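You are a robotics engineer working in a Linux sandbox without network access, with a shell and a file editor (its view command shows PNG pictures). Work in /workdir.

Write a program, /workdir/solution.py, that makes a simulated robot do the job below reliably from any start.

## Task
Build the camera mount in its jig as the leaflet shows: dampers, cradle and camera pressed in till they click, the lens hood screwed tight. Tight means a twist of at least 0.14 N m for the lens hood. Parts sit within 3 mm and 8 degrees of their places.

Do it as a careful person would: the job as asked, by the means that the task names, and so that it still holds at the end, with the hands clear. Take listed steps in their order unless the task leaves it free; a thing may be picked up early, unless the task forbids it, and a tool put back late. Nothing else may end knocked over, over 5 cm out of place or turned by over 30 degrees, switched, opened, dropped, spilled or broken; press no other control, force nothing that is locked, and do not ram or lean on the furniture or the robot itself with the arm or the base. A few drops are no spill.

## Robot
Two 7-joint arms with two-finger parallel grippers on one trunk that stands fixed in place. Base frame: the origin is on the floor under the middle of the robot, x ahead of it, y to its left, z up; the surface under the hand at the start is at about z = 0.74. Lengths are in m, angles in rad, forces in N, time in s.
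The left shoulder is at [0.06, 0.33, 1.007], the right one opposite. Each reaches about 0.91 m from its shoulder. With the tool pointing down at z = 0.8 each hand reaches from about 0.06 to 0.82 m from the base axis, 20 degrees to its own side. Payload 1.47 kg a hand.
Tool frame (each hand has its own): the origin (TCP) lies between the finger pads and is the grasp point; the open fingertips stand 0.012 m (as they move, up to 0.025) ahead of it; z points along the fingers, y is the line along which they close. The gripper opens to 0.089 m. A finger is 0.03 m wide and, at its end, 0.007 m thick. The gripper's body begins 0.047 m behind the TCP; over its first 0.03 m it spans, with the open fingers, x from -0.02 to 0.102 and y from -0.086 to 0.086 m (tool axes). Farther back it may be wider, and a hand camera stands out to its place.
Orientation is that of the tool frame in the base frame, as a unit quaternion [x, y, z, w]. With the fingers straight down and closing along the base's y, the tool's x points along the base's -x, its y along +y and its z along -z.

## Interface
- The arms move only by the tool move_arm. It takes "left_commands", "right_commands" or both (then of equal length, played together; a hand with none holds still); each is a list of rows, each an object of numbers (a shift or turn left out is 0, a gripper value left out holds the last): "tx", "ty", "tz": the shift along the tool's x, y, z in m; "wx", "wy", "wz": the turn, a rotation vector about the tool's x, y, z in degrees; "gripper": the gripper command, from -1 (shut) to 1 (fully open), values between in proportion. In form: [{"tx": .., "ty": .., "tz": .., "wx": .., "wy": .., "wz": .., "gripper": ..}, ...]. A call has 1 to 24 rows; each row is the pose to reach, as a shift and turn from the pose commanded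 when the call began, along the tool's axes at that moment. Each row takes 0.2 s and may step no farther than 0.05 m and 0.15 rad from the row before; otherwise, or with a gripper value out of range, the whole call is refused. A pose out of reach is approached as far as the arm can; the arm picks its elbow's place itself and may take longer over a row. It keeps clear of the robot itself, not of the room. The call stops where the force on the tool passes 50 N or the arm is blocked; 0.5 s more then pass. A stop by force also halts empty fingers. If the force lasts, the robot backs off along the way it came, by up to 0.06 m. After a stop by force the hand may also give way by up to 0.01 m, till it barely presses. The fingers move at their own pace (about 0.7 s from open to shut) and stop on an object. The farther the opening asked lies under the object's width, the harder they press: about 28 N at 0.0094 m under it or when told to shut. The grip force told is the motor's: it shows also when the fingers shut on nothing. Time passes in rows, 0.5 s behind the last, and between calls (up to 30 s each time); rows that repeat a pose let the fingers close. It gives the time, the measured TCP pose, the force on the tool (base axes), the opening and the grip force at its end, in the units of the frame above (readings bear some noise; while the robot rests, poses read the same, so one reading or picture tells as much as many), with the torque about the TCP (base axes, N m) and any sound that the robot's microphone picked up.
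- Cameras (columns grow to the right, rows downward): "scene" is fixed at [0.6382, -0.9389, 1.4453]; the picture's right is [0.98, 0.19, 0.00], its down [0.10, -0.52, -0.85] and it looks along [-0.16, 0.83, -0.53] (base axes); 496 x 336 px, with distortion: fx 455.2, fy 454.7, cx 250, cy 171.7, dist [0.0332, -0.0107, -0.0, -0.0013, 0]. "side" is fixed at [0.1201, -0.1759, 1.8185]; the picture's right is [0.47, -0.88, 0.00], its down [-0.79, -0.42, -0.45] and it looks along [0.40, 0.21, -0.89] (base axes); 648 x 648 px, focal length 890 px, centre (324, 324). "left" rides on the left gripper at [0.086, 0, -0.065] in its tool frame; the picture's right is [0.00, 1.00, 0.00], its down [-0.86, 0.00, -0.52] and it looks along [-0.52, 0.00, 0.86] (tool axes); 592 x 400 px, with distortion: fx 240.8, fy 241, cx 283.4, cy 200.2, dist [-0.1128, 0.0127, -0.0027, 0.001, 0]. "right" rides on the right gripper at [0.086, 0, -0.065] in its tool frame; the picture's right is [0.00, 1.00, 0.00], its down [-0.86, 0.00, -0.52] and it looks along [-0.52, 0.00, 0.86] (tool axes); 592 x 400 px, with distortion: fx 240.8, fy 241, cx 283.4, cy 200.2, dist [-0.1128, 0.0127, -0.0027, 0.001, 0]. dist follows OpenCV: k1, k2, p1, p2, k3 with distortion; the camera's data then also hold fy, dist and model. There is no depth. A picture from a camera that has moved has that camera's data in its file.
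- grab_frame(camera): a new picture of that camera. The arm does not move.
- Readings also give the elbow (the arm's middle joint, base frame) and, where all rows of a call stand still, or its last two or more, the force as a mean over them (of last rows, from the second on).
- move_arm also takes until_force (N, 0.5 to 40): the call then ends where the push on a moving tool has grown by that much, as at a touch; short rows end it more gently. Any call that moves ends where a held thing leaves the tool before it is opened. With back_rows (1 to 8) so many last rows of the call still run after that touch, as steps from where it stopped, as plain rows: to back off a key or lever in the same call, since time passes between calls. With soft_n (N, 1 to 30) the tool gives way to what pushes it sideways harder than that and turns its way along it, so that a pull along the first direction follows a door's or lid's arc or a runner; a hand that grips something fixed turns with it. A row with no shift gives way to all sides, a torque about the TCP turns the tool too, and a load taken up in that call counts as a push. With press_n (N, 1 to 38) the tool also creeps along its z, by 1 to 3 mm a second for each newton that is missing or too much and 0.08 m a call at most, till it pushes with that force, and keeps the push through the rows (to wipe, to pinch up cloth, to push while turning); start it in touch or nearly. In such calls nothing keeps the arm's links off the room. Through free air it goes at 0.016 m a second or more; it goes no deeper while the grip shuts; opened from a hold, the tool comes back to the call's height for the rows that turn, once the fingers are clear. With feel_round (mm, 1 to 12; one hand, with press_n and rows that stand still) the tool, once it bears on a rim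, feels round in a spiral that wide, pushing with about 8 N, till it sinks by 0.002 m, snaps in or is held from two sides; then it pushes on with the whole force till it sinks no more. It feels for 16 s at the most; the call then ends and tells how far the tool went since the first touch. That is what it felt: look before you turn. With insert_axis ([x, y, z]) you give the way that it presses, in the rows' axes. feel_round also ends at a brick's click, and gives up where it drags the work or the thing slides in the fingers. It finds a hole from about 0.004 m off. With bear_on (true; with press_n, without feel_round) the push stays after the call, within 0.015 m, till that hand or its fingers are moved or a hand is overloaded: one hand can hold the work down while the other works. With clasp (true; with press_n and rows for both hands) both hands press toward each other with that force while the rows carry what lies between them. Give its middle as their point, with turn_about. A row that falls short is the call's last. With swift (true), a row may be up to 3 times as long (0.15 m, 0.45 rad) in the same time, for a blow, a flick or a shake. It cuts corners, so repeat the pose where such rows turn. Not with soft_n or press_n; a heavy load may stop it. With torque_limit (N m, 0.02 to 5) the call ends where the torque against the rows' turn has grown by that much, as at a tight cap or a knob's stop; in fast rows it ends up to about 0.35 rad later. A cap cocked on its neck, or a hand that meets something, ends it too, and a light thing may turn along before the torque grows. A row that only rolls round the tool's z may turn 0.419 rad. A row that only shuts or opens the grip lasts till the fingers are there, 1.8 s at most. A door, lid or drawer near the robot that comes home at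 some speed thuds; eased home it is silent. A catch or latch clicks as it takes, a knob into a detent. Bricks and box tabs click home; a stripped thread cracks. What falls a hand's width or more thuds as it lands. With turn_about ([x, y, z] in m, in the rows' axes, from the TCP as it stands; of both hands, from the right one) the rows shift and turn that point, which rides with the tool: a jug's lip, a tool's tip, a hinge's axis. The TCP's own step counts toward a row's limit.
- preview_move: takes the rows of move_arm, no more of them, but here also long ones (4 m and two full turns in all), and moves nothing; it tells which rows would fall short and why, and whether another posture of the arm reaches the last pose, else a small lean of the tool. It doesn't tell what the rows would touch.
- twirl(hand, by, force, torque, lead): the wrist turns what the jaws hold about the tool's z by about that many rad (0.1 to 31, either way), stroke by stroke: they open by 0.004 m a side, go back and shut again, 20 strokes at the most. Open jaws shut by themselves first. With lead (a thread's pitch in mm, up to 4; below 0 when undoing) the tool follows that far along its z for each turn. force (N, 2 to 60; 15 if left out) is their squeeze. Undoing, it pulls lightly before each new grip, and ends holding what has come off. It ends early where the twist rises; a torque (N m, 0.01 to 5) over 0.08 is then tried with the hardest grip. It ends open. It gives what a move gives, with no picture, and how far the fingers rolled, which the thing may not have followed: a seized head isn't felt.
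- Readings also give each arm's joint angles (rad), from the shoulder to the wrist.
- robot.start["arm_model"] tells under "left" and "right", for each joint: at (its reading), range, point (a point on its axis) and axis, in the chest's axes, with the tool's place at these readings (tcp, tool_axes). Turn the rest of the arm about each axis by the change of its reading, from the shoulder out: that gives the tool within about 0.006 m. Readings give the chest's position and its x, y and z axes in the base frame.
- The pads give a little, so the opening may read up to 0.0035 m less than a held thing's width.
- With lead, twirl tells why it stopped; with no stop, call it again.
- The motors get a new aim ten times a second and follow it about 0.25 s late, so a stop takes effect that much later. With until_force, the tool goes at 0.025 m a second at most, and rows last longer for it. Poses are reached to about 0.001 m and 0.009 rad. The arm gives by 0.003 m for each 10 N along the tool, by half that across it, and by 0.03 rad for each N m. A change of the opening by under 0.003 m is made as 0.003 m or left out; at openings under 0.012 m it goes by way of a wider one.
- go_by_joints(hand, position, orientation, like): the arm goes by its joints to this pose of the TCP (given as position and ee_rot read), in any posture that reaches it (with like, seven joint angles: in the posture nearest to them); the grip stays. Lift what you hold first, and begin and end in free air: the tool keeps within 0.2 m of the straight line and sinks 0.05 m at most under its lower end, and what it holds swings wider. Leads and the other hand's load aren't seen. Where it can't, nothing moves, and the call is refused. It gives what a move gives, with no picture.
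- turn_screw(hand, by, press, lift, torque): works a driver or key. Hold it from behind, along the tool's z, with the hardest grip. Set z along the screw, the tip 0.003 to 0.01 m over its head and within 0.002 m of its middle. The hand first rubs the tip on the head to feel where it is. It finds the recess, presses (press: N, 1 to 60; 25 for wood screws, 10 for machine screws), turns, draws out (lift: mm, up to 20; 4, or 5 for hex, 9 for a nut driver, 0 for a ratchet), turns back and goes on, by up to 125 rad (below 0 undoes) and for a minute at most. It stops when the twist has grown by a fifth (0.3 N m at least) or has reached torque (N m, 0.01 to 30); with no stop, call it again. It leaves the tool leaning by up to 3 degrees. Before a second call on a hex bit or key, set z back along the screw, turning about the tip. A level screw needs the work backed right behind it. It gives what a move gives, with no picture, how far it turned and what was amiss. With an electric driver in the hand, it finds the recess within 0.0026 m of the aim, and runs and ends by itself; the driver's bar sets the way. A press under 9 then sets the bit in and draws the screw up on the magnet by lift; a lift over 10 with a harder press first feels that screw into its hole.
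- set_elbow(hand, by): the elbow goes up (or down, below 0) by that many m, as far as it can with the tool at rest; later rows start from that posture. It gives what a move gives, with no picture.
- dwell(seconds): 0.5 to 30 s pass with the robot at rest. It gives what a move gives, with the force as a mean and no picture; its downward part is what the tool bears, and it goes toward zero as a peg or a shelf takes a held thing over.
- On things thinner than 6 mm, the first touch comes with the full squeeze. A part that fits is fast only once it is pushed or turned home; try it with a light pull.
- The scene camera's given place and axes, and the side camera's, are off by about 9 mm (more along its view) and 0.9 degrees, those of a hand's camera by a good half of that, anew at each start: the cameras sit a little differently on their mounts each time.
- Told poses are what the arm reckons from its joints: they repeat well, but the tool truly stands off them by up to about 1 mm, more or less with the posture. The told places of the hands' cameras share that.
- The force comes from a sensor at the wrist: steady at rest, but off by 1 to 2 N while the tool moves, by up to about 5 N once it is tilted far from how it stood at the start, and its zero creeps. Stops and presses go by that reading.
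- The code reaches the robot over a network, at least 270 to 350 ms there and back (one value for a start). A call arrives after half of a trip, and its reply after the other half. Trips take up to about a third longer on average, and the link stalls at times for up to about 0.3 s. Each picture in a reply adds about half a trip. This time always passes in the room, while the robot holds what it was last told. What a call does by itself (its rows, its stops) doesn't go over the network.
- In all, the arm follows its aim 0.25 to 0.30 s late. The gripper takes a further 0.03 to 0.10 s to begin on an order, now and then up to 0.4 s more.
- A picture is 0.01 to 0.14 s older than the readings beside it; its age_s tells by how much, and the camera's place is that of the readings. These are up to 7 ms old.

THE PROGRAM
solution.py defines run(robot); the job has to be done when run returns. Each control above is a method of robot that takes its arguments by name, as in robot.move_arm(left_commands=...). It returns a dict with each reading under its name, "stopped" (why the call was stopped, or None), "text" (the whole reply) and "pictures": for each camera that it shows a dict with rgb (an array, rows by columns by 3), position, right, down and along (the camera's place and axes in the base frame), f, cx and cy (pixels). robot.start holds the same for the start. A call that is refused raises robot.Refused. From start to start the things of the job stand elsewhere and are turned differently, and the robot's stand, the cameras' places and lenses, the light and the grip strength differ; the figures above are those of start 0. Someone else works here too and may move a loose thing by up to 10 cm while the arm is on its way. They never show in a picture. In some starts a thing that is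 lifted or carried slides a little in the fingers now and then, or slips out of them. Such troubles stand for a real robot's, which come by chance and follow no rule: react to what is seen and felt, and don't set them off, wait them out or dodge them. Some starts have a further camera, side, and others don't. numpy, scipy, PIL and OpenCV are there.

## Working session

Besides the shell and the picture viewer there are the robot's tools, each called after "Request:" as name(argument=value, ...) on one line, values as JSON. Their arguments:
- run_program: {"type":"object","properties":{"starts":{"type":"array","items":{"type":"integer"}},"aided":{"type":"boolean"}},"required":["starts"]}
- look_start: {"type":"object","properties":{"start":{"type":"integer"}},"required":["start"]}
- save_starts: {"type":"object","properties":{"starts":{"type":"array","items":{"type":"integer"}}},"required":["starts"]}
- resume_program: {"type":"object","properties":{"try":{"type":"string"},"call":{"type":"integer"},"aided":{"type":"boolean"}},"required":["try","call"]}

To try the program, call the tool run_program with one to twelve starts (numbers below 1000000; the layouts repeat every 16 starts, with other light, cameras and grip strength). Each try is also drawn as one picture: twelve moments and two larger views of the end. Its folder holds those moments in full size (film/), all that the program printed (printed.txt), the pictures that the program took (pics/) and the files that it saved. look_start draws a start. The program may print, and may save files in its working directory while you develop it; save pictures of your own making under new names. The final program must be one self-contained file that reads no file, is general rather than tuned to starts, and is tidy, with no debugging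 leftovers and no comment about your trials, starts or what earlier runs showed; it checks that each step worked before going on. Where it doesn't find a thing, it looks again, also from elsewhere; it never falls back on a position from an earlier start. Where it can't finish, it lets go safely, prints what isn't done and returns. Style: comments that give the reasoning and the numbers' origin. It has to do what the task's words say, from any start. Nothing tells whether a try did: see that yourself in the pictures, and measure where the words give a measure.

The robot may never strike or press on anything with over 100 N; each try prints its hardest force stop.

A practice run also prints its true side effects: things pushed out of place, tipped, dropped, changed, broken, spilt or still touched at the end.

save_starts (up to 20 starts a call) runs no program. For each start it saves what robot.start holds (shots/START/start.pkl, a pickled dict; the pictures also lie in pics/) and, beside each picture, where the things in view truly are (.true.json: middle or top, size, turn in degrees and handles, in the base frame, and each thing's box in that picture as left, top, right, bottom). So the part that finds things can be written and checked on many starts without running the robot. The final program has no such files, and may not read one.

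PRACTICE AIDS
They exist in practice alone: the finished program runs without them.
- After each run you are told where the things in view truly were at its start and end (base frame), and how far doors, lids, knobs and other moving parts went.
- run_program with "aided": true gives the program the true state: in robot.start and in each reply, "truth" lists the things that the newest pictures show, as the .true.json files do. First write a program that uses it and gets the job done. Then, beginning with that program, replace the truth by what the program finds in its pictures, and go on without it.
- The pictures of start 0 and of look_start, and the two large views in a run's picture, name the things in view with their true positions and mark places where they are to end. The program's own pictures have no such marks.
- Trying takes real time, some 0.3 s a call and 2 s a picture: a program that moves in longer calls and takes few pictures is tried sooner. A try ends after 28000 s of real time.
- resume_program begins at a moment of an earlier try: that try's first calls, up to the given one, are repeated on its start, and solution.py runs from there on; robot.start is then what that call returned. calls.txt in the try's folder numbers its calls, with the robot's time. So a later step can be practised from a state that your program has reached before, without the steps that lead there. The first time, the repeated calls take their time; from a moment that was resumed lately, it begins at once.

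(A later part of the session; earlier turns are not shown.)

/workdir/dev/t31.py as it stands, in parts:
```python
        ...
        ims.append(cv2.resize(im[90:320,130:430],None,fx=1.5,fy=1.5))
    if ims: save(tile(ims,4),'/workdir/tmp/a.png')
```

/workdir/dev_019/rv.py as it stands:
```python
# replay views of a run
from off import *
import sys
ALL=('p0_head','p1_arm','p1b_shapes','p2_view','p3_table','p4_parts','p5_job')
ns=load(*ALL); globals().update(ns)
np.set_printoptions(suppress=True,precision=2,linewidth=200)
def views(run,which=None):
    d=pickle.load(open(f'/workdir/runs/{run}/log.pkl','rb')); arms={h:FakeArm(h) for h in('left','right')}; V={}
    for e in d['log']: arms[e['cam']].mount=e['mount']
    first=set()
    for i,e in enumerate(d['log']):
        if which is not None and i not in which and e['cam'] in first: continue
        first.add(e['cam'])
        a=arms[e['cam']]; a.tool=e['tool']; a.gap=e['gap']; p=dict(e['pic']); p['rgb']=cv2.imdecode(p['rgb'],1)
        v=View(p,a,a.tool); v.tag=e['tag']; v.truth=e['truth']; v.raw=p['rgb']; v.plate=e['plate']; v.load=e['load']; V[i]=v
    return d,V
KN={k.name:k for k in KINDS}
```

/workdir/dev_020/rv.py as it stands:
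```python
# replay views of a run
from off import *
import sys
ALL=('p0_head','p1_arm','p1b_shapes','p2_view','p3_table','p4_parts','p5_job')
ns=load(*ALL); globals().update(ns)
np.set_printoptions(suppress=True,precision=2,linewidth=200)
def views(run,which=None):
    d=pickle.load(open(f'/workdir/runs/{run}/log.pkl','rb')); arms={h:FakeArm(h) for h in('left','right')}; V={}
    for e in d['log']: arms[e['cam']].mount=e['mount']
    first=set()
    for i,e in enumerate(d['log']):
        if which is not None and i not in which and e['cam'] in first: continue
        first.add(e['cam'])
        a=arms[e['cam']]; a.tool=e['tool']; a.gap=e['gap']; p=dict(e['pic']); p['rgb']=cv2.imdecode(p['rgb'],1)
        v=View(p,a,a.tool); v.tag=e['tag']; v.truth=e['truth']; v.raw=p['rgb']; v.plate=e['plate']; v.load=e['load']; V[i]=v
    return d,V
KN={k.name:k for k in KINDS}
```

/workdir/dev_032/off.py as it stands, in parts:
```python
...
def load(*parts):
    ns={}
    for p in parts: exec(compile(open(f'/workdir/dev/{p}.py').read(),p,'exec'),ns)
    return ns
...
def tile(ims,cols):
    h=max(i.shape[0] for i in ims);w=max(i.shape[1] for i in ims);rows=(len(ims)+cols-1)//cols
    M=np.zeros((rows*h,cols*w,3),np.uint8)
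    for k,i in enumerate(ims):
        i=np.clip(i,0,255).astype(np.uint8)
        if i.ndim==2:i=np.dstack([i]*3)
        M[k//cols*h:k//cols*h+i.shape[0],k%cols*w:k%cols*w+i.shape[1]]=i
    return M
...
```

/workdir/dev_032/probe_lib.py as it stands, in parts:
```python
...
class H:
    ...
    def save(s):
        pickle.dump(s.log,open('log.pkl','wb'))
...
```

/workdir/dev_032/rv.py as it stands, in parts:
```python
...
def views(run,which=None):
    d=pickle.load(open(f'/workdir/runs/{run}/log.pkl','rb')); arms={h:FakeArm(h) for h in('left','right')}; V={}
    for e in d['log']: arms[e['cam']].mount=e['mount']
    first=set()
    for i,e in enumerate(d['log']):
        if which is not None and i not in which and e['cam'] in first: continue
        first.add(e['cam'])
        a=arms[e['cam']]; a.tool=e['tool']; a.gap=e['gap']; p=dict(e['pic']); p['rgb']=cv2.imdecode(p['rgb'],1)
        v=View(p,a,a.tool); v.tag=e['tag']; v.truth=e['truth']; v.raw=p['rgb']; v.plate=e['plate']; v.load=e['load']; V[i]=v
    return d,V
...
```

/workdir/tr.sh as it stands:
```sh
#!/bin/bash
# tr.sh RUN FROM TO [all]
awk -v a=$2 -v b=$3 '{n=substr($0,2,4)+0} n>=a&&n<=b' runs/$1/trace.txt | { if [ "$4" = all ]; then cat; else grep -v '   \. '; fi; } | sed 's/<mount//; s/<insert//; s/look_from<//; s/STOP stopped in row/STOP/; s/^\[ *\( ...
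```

Request:
run_program(starts=[4008,4000,4004,4005,4006,4013], aided=true)

```text
start 4008: the program ran to its end; ended at 1237 s after 689 calls; force stops 0; side effects: dm hanger was pushed out of place; picture: runs/043_start4008/film.png
truly, at the start (base frame, m): rubber damper middle [0.736, -0.131, 0.76], turned 73.0 degrees; rubber damper middle [0.73, -0.195, 0.76], turned -127.0 degrees; rubber damper middle [0.725, -0.085, 0.76], turned 39.0 degrees; rubber damper middle [0.749, -0.026, 0.76], turned 48.0 degrees; camera cradle middle [0.45, -0.124, 0.747], turned -151.0 degrees; mapping camera middle [0.702, -0.36, 0.766], turned 149.0 degrees; lens hood middle [0.494, 0.102, 0.749], turned -147.0 degrees; damper holder middle [0.615, 0.095, 0.747], turned -90.0 degrees; hanger plate middle [0.63, -0.11, 0.764], turned -90.0 degrees; cradle rest middle [0.6, -0.3, 0.747], turned -90.0 degrees
truly, at the end (base frame, m): rubber damper middle [0.423, -0.093, 0.768], turned -1.0 degrees; rubber damper middle [0.41, 0.0, 0.76], turned -172.0 degrees; rubber damper middle [0.725, -0.085, 0.76], turned 39.0 degrees; rubber damper middle [0.509, 0.019, 0.76], turned 106.0 degrees; camera cradle middle [0.45, -0.124, 0.747], turned -151.0 degrees; mapping camera middle [0.702, -0.36, 0.766], turned 149.0 degrees; lens hood middle [0.494, 0.102, 0.749], turned -147.0 degrees
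damper deaf fast [0.769]
damper aim free [0.764]
[138] Setback: the damper did not click
damper deaf fast [0.77]
[196] Setback: the left arm was stopped (stopped in row 4 (left hand): the arm was bl
[208] Setback: no hand can get at the damper
[228] Setback: the damper is not in its seat
damper deaf free [0.75]
[279] Setback: the damper did not click
damper deaf free [0.75]
damper deaf free [0.75]
damper deaf free [0.75]
damper deaf free [0.75]
damper deaf free [0.75]
damper deaf free [0.75]
damper deaf free [0.75]
[689] Not done: 4 x damper not fitted; 1 x cradle not fitted; 1 x camera not
[689] sim 1236 s, cpu 59 s, 161 views

start 4000: the program ran to its end; ended at 1086 s after 622 calls; force stops 0; side effects: dm hanger was pushed out of place; picture: runs/043_start4000/film.png
truly, at the start (base frame, m): rubber damper middle [0.655, 0.236, 0.76], turned 63.0 degrees; rubber damper middle [0.431, 0.067, 0.76], turned 152.0 degrees; rubber damper middle [0.742, 0.134, 0.76], turned 13.0 degrees; rubber damper middle [0.529, 0.206, 0.76], turned 10.0 degrees; camera cradle middle [0.561, -0.196, 0.747], turned -64.0 degrees; mapping camera middle [0.672, -0.07, 0.766], turned 32.0 degrees; lens hood middle [0.463, 0.139, 0.749], turned -135.0 degrees; cradle rest middle [0.55, -0.1, 0.747], turned -90.0 degrees; hanger plate middle [0.58, 0.09, 0.764], turned -90.0 degrees; damper holder middle [0.565, 0.295, 0.747], turned -90.0 degrees
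truly, at the end (base frame, m): rubber damper middle [0.387, 0.0, 0.76], turned 33.0 degrees; rubber damper middle [0.408, 0.079, 0.76], turned 161.0 degrees; rubber damper middle [0.6, -0.052, 0.749], turned 115.0 degrees; rubber damper middle [0.36, -0.027, 0.76], turned 32.0 degrees; camera cradle middle [0.561, -0.196, 0.747], turned -64.0 degrees; mapping camera middle [0.672, -0.07, 0.766], turned 32.0 degrees; lens hood middle [0.463, 0.139, 0.749], turned -135.0 degrees
damper deaf fast [0.769]
damper aim free [0.764]
[123] Setback: the damper did not click
damper deaf free [0.769]
[166] Setback: the damper did not click
[205] Setback: no hand can get at the damper
[224] Setback: the damper is not in its seat
damper deaf free [0.744]
[274] Setback: the damper did not click
damper deaf free [0.744]
damper deaf free [0.744]
damper deaf free [0.744]
damper deaf free [0.744]
damper deaf free [0.744]
damper deaf free [0.744]
[622] Not done: 4 x damper not fitted; 1 x cradle not fitted; 1 x camera not
[622] sim 1086 s, cpu 58 s, 150 views

start 4004: the program ran to its end; ended at 1162 s after 653 calls; force stops 0; side effects: dm hanger was pushed out of place; picture: runs/043_start4004/film.png
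truly, at the start (base frame, m): rubber damper middle [0.743, 0.3, 0.76], turned 115.0 degrees; rubber damper middle [0.44, 0.162, 0.76], turned 83.0 degrees; rubber damper middle [0.759, 0.397, 0.76], turned -15.0 degrees; rubber damper middle [0.524, 0.126, 0.76], turned -16.0 degrees; camera cradle middle [0.655, -0.262, 0.747], turned 99.0 degrees; mapping camera middle [0.801, -0.187, 0.766], turned 159.0 degrees; lens hood middle [0.728, 0.083, 0.749], turned 7.0 degrees; damper holder middle [0.615, 0.295, 0.747], turned -90.0 degrees; hanger plate middle [0.63, 0.09, 0.764], turned -90.0 degrees
truly, at the end (base frame, m): rubber damper middle [0.743, 0.3, 0.76], turned 115.0 degrees; rubber damper middle [0.51, -0.06, 0.76], turned 62.0 degrees; rubber damper middle [0.49, 0.04, 0.76], turned -48.0 degrees; rubber damper middle [0.434, -0.115, 0.76], turned -56.0 degrees; camera cradle middle [0.655, -0.262, 0.747], turned 99.0 degrees; mapping camera middle [0.801, -0.187, 0.766], turned 159.0 degrees; lens hood middle [0.728, 0.083, 0.749], turned 7.0 degrees
damper deaf fast [0.769]
damper aim free [0.764]
[126] Setback: the damper did not click
damper deaf free [0.769]
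[172] Setback: the damper did not click
[186] Setback: no hand can get at the damper
[206] Setback: the damper is not in its seat
damper deaf free [0.746]
[258] Setback: the damper did not click
damper deaf free [0.746]
damper deaf free [0.746]
damper deaf free [0.746]
damper deaf free [0.746]
damper deaf free [0.746]
damper deaf free [0.746]
damper deaf free [0.746]
[653] Not done: 4 x damper not fitted; 1 x cradle not fitted; 1 x camera not
[653] sim 1162 s, cpu 55 s, 159 views

start 4005: the program ran to its end; ended at 1407 s after 675 calls; force stops 0; side effects: none; picture: runs/043_start4005/film.png
truly, at the start (base frame, m): rubber damper middle [0.734, -0.183, 0.76], turned 153.0 degrees; rubber damper middle [0.657, -0.18, 0.76], turned -96.0 degrees; rubber damper middle [0.707, 0.2, 0.76], turned 80.0 degrees; rubber damper middle [0.55, -0.184, 0.76], turned 9.0 degrees; camera cradle middle [0.497, 0.006, 0.747], turned 25.0 degrees; mapping camera middle [0.685, -0.252, 0.766], turned -40.0 degrees; lens hood middle [0.771, -0.003, 0.749], turned -31.0 degrees; damper holder middle [0.615, 0.145, 0.747], turned -90.0 degrees; hanger plate middle [0.63, -0.06, 0.764], turned -90.0 degrees
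truly, at the end (base frame, m): rubber damper middle [0.648, -0.103, 0.778], turned 173.0 degrees; rubber damper middle [0.612, -0.017, 0.778], turned -77.0 degrees; rubber damper middle [0.61, -0.103, 0.778], turned 91.0 degrees; rubber damper middle [0.65, -0.017, 0.778], turned 80.0 degrees; camera cradle middle [0.63, -0.06, 0.792], turned 89.0 degrees; mapping camera middle [0.63, -0.06, 0.814], turned 89.0 degrees; lens hood middle [0.63, -0.06, 0.844], turned -76.0 degrees
damper deaf fast [0.77]
damper aim free [0.764]
[135] Setback: the damper did not click
damper deaf fast [0.769]
[265] Setback: the left arm was stopped (stopped in row 3 (left hand): the held thing
[493] Setback: the lens hood is not in its seat
[513] Setback: the lens hood is not where it was
[565] Setback: the lens hood is not in its seat
[675] The camera mount is built.
[675] sim 1407 s, cpu 58 s, 151 views

start 4006: the program ran to its end; ended at 1692 s after 843 calls; force stops 0; side effects: none; picture: runs/043_start4006/film.png
truly, at the start (base frame, m): rubber damper middle [0.653, 0.114, 0.76], turned -87.0 degrees; rubber damper middle [0.49, 0.067, 0.76], turned 98.0 degrees; rubber damper middle [0.468, -0.002, 0.76], turned -107.0 degrees; rubber damper middle [0.697, 0.168, 0.76], turned -37.0 degrees; camera cradle middle [0.523, -0.215, 0.76], turned -119.0 degrees; mapping camera middle [0.699, -0.093, 0.766], turned -78.0 degrees; lens hood middle [0.659, 0.245, 0.749], turned -28.0 degrees; damper holder middle [0.565, 0.195, 0.747], turned -90.0 degrees; hanger plate middle [0.58, -0.01, 0.764], turned -90.0 degrees; cradle rest middle [0.55, -0.2, 0.747], turned -90.0 degrees
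truly, at the end (base frame, m): rubber damper middle [0.562, 0.033, 0.778], turned -105.0 degrees; rubber damper middle [0.6, 0.033, 0.778], turned 171.0 degrees; rubber damper middle [0.598, -0.053, 0.778], turned -75.0 degrees; rubber damper middle [0.56, -0.053, 0.778], turned -88.0 degrees; camera cradle middle [0.58, -0.01, 0.792], turned -91.0 degrees; mapping camera middle [0.58, -0.01, 0.814], turned -91.0 degrees; lens hood middle [0.58, -0.01, 0.844], turned -126.0 degrees
damper deaf fast [0.771]
damper aim free [0.764]
[130] Setback: the damper did not click
damper deaf fast [0.769]
camera aim free [0.764]
[335] Setback: the camera did not click
[366] Setback: the left arm was stopped (stopped in row 5 (left hand): the held thing
camera deaf fast [0.772]
[491] Setback: the lens hood is not in its seat
[530] Setback: the fingers missed the lens hood
[843] The camera mount is built.
[843] sim 1692 s, cpu 85 s, 189 views

start 4013: the program ran to its end; ended at 1152 s after 664 calls; force stops 0; side effects: dm hanger was pushed out of place; picture: runs/043_start4013/film.png
truly, at the start (base frame, m): rubber damper middle [0.69, 0.198, 0.76], turned -4.0 degrees; rubber damper middle [0.737, 0.011, 0.76], turned 64.0 degrees; rubber damper middle [0.674, 0.357, 0.76], turned -33.0 degrees; rubber damper middle [0.756, 0.139, 0.76], turned -135.0 degrees; camera cradle middle [0.496, 0.088, 0.747], turned -172.0 degrees; mapping camera middle [0.752, -0.062, 0.766], turned -106.0 degrees; lens hood middle [0.519, -0.031, 0.749], turned -127.0 degrees; cradle rest middle [0.6, -0.15, 0.747], turned -90.0 degrees; hanger plate middle [0.63, 0.04, 0.764], turned -90.0 degrees; damper holder middle [0.615, 0.245, 0.747], turned -90.0 degrees
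truly, at the end (base frame, m): rubber damper middle [0.69, 0.198, 0.76], turned -4.0 degrees; rubber damper middle [0.49, -0.101, 0.76], turned 31.0 degrees; rubber damper middle [0.674, 0.357, 0.76], turned -33.0 degrees; rubber damper middle [0.409, -0.019, 0.76], turned -155.0 degrees; camera cradle middle [0.496, 0.088, 0.747], turned -172.0 degrees; mapping camera middle [0.752, -0.062, 0.766], turned -106.0 degrees; lens hood middle [0.519, -0.031, 0.749], turned -127.0 degrees
damper deaf fast [0.769]
[90] Setback: the left arm was stopped (stopped in row 4 (left hand): the arm was bl
[104] Setback: no hand can get at the damper
damper deaf free [0.745]
[158] Setback: the damper did not click
damper deaf free [0.745]
[214] Setback: the damper did not click
damper deaf free [0.745]
[269] Setback: the damper did not click
damper deaf free [0.745]
damper deaf free [0.745]
damper deaf free [0.745]
damper deaf free [0.745]
damper deaf free [0.745]
damper deaf free [0.745]
damper deaf free [0.745]
[664] Not done: 4 x damper not fitted; 1 x cradle not fitted; 1 x camera not
[664] sim 1152 s, cpu 56 s, 157 views
```

```bash
cd /workdir; W=150 ./tr.sh 043_start4013 68 112 all | cut -c1-150; echo; W=150 ./tr.sh 043_start4000 158 168 all; echo; W=150 ./tr.sh 043_start4004 164 174 all
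```

```text
68 . l nudge<press<_p<_i<_m p[646.1 -0.9 813.7] F[-1. 0.7 8.7] Tz-0.01 g7.3 q3 0.27 q7 0.14 
69 . l nudge<press<_p<_i<_m p[646. -1. 813.6] F[-0.9 0.7 11.7] Tz-0.01 g7.3 q3 0.27 q7 0.15 
70 . l nudge<press<_p<_i<_m p[645.7 -0.9 813.5] F[0.4 -0.2 13.8] Tz-0.01 g7.3 q3 0.27 q7 0.15 
71 . l nudge<press<_p<_i<_m p[645.1 -1. 812.6] F[-0.9 0.4 16.3] Tz-0.02 g7.3 q3 0.26 q7 0.15 {'heard': 'snap'} 
72 . l nudge<press<_p<_i<_m p[645.1 -0.8 812.7] F[0.5 -1.1 2.1] Tz-0.04 g7.3 q3 0.27 q7 0.14 
72 PRESSED damper True 0.5 [-0.5 -0.3 0.5]
72 DEAF
73 . l line<settle<comes_free<_f<_i<_m p[645.2 -0.5 816.3] F[0. -0.1 -0.7] Tz0.0 g7.3 q3 0.27 q7 0.14 
74 . l line<settle<comes_free<_f<_i<_m p[645.2 -0.9 818.7] F[-0.1 0.1 -0.7] Tz-0.01 g7.3 q3 0.27 q7 0.14 
75 view 24 comes_free<_f<_i<_m
75 fit comes_free share 1.00 moved [-0.6 -0.1 5.6] turn [-0.6 -1.4 -0.1] plate at [629.5 39.6 771.3] tilt 1.5 ERR [-0.5 -0.4 0.3] truetilt 1 yaw -0.1
75 CONTACT damper [-0.4 -0.4 6.5]
76 . l nudge<press<_p<_i<_m p[645.3 -0.7 815.6] F[0.1 0.2 -0.6] Tz-0.02 g7.3 q3 0.27 q7 0.14 
77 . l nudge<press<_p<_i<_m p[645.6 -0.9 812.9] F[0.4 -0.3 0.4] Tz-0.03 g7.3 q3 0.27 q7 0.14 
78 . l nudge<press<_p<_i<_m p[645.7 -1.1 812.6] F[-0.1 0.9 4.3] Tz-0.02 g7.3 q3 0.26 q7 0.14 
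79 . l nudge<press<_p<_i<_m p[645.7 -1. 812.5] F[-1. 1. 7.7] Tz-0.02 g7.3 q3 0.26 q7 0.14 
80 . l nudge<press<_p<_i<_m p[645.6 -1. 812.5] F[-0.7 1.2 10.4] Tz-0.02 g7.3 q3 0.26 q7 0.15 
81 . l nudge<press<_p<_i<_m p[645.5 -0.9 812.5] F[-0.2 1.1 13.2] Tz-0.03 g7.3 q3 0.26 q7 0.15 
82 . l nudge<press<_p<_i<_m p[645.4 -0.9 812.4] F[-0.9 1.1 16.6] Tz-0.03 g7.3 q3 0.26 q7 0.15 
83 . l nudge<press<_p<_i<_m p[645.3 -0.9 812.4] F[-0.1 1. 19.5] Tz-0.03 g7.3 q3 0.26 q7 0.15 
84 . l nudge<press<_p<_i<_m p[644.9 -0.8 812.5] F[0.1 1.2 22.6] Tz-0.03 g7.3 q3 0.26 q7 0.15 
85 . l nudge<press<_p<_i<_m p[644.9 -0.8 812.4] F[-0.9 1.2 25.9] Tz-0.04 g7.3 q3 0.26 q7 0.15 
86 . l nudge<press<_p<_i<_m p[644.9 -0.7 810.8] F[1. 0.5 26.4] Tz-0.04 g7.3 q3 0.26 q7 0.15 
87 . l nudge<press<_p<_i<_m p[645. -0.6 810.2] F[1. 0. 28.2] Tz-0.02 g7.3 q3 0.26 q7 0.15 
88 . l nudge<press<_p<_i<_m p[644.9 -0.6 810. ] F[1.7 -0. 31.3] Tz-0.03 g7.3 q3 0.26 q7 0.15 
89 . l nudge<press<_p<_i<_m p[644.9 -0.6 809.9] F[-0.7 1.5 35.6] Tz-0.03 g7.3 q3 0.26 q7 0.15 
90 . l nudge<press<_p<_i<_m p[644. -0.2 809.9] F[1.4 0.1 37.8] Tz-0.01 g7.3 q3 0.26 q7 0.15 STOP 4 (left hand): the arm was blocked; the commanded pos
90 >>> Setback: the left arm was stopped (stopped in row 4 (left hand): the arm was blocked; the commanded pose is now the measured one) 
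91 . l recover p[644.6 -0.5 810.1] F[-1.8 1.3 2.8] Tz0.0 g7.3 q3 0.26 q7 0.15 
91 SETDOWN left damper grasp ? fit cost 3.9 roll -0 lean 10 [410. -20. 760.7]
92 . l line<travel<set_down<put_away<recover p[644.9 -0.8 856.5] F[0. 0.6 -0.7] Tz-0.03 g7.3 q3 0.28 q7 0.14 
93 . l line<travel<set_down<put_away<recover p[407.2 -15.9 856.7] F[0.1 0.4 -0.6] Tz-0.01 g7.3 q3 0.47 q7 0.07 
94 . l line<set_down<put_away<recover p[407.3 -16.1 820. ] F[-0.1 -0.1 -0.7] Tz0.0 g7.3 q3 0.43 q7 0.15 
95 . l nudge<feel<set_down<put_away<recover p[407.6 -17.1 792.2] F[0.2 0.1 0.1] Tz-0.01 g7.3 q3 0.39 q7 0.21 STOP 23 (left hand): the force on the too
96 . l grip<let_go<set_down<put_away<recover p[407.6 -17.1 792.2] F[0.3 -0.1 0.2] Tz-0.01 g24.1 q3 0.39 q7 0.21 
97 . l line<travel<park<use<peek<find p[407.3 -16.6 829.6] F[0.3 0.3 -0.2] Tz-0.02 g24.1 q3 0.45 q7 0.14 
98 . l line<travel<park<use<peek<find p[414.6 321.7 955.1] F[0.1 0.1 -0.2] Tz0.0 g24.1 q3 0.07 q7 -0.05 
99 . l line<travel<park<use<peek<find p[422.2 658.8 1079.6] F[0.1 0.2 -0.1] Tz0.0 g24.1 q3 -0.33 q7 -0.05 
100 . l by_joints<park<use<peek<find<_ p[420.7 659.3 1079.7] F[-0.1 0. 0.1] Tz0.0 g24.1 q3 -0.33 q7 -0.05 
101 . r line<travel<peek<find<_m p[374.7 -86.7 852.2] F[-0.2 -0.5 0.4] Tz0.0 g88.8 q3 0.65 q7 0.48 
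102 view 25 peek<find<_m
103 . r line<travel<peek<find<_m p[350.6 30.7 852.1] F[-0.3 -0.7 0.3] Tz0.01 g88.8 q3 0.83 q7 1.03 
104 view 26 peek<find<_m
104 FOUND damper at [411. -18.7 762.2] tilt 0.0 ERR [2. 0.3 2.2] truetilt 3
104 >>> Setback: no hand can get at the damper 
105 . r recover p[350.4 30.4 851.8] F[-0.3 -0.8 0.1] Tz0.02 g88.8 q3 0.83 q7 1.03 
106 . r line<travel<park<use<peek<find p[384.3 -315.1 967.5] F[-0.2 -0.2 -0.2] Tz-0.02 g88.8 q3 0.19 q7 0.22 
107 . r line<travel<park<use<peek<find p[418.4 -659.5 1082.1] F[-0.1 0.2 0.1] Tz-0.01 g88.8 q3 -0.26 q7 -0.04 
108 . r by_joints<park<use<peek<find<_ p[419.5 -660. 1080.1] F[-0.3 0.1 0.2] Tz-0.02 g88.8 q3 -0.26 q7 -0.04 
109 . l line<travel<peek<find<_m p[555.8 306.3 964.2] F[-0.1 0.5 -0.1] Tz-0.01 g24.1 q3 0.10 q7 0.50 
110 . l line<travel<peek<find<_m p[691.5 -48.1 848.4] F[0.3 0.3 0.4] Tz-0.01 g24.1 q3 0.19 q7 0.79 
111 . l grip<peek<find<_m p[692.7 -48. 848.1] F[0.4 0.2 0.3] Tz0.0 g88.8 q3 0.19 q7 0.79 
112 view 27 peek<find<_m

158 . r nudge<press<_p<_i<_m p[599.7 47.5 815.5] F[0.8 -0.5 2.5] Tz0.0 g7.3 q3 0.43 q7 0.83 
159 . r nudge<press<_p<_i<_m p[600. 47.5 815.3] F[-0.3 -0.6 6.5] Tz0.0 g7.3 q3 0.43 q7 0.83 
160 . r nudge<press<_p<_i<_m p[599.8 47.4 815.2] F[0. -0.6 9.6] Tz0.0 g7.3 q3 0.43 q7 0.83 
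161 . r nudge<press<_p<_i<_m p[599.6 47.4 815.1] F[0.2 -0.8 11.8] Tz0.0 g7.3 q3 0.43 q7 0.83 
162 . r nudge<press<_p<_i<_m p[599.7 46.6 814.1] F[0.7 -0.7 14. ] Tz0.01 g7.3 q3 0.43 q7 0.83 {'heard': 'snap'} 
163 . r nudge<press<_p<_i<_m p[599.6 46.5 814.1] F[1.8 0.4 1.6] Tz-0.01 g7.3 q3 0.43 q7 0.83 
163 PRESSED damper True 0.4 [0.7 -0.6 0.4]
163 DEAF
164 . r line<settle<comes_free<_f<_i<_m p[599.3 46.6 817.9] F[0.4 0.2 -0.8] Tz0.0 g7.3 q3 0.43 q7 0.82 
165 . r line<settle<comes_free<_f<_i<_m p[600.4 47. 819.7] F[-0.1 0.3 -0.5] Tz0.01 g7.3 q3 0.43 q7 0.82 
166 view 42 comes_free<_f<_i<_m
166 fit comes_free share 0.74 moved [0.9 0.4 0. ] turn [4.4 -0.9 0.8] plate at [582.1 90. 767.8] tilt 4.5 ERR [1.1 0. -3.2] truetilt 1 yaw 0.7
166 >>> Setback: the damper did not click 
167 . r recover p[600.4 46.9 819.6] F[0.1 0.4 -0.7] Tz0.01 g7.3 q3 0.43 q7 0.82 
167 SETDOWN right damper grasp ? fit cost 2.7 roll -0 lean 2 [390. 0. 761.2]
168 . r line<travel<set_down<put_away<recover p[599.6 46.3 857.5] F[0.4 -0.2 -0.7] Tz-0.01 g7.3 q3 0.44 q7 0.81 

164 . l nudge<feel<_i<_m p[645.8 133.6 814.1] F[0. 0. 1.] Tz0.0 g7.3 q3 0.20 q7 0.17 STOP 13 (left hand): the force on the tool changed by as much as 
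164 CONTACT damper [-0.5 -1.1 0. ]
165 . l nudge<press<_p<_i<_m p[646.2 133.5 813.9] F[-1.6 0.6 5. ] Tz0.0 g7.3 q3 0.20 q7 0.17 
166 . l nudge<press<_p<_i<_m p[646.6 133.4 813.6] F[-1.8 0.4 8.3] Tz0.0 g7.3 q3 0.20 q7 0.17 
167 . l nudge<press<_p<_i<_m p[646.2 133.4 813.5] F[0.6 -0. 10. ] Tz0.0 g7.3 q3 0.20 q7 0.17 
168 . l nudge<press<_p<_i<_m p[646.3 133.3 812.5] F[0.1 0.2 13.2] Tz-0.01 g7.3 q3 0.20 q7 0.17 {'heard': 'snap'} 
169 . l nudge<press<_p<_i<_m p[646.5 133.2 812.5] F[1.5 0.6 2.4] Tz0.01 g7.3 q3 0.20 q7 0.17 
169 PRESSED damper True -1.6 [0.4 -1.5 -1.6]
169 DEAF
170 . l line<settle<comes_free<_f<_i<_m p[645.9 133.4 816.1] F[0.3 -0.1 -0.5] Tz0.01 g7.3 q3 0.20 q7 0.17 
171 . l line<settle<comes_free<_f<_i<_m p[647.4 132.9 818.4] F[-0.6 0.5 0.2] Tz-0.03 g7.3 q3 0.20 q7 0.16 
172 view 42 comes_free<_f<_i<_m
172 fit comes_free share 0.66 moved [1.8 -0.9 4.3] turn [-1.6 2.6 -0.4] plate at [631.6 89.7 771.3] tilt 3.0 ERR [0.6 -0.3 0.3] truetilt 2 yaw -0.1
172 >>> Setback: the damper did not click 
173 . l recover p[647.4 132.8 818.3] F[-0.5 0.6 -0.1] Tz-0.01 g7.3 q3 0.20 q7 0.16 
173 SETDOWN left damper grasp ? fit cost 2.3 roll -4 lean 3 [510. -60. 760.3]
174 . l line<travel<set_down<put_away<recover p[646.4 133.5 858.2] F[-0.4 0. -0.3] Tz0.0 g7.3 q3 0.21 q7 0.15 
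```

```bash
cd /workdir/dev; cat > t32.py <<'E'
from rv import *
ims=[]
for run in ('043_start4013','043_start4000','043_start4004','043_start4008'):
    d=pickle.load(open(f'/workdir/runs/{run}/log.pkl','rb')); idx=[i for i,e in enumerate(d['log']) if e['tag'].startswith('comes_free')]
    i=idx[0] if '13' in run[-2:] else idx[2]
    d,V=views(run,(i-1,i,i+1))
    for k in (i-1,i,i+1):
        im=V[k].raw.copy(); cv2.putText(im,f'{run[-4:]} {k} {V[k].tag[:12]}',(5,20),0,.6,(255,255,0),2); ims.append(im[:330])
save(tile(ims,3),'/workdir/tmp/a.png')
E
python t32.py
```

```text
(no output)
```

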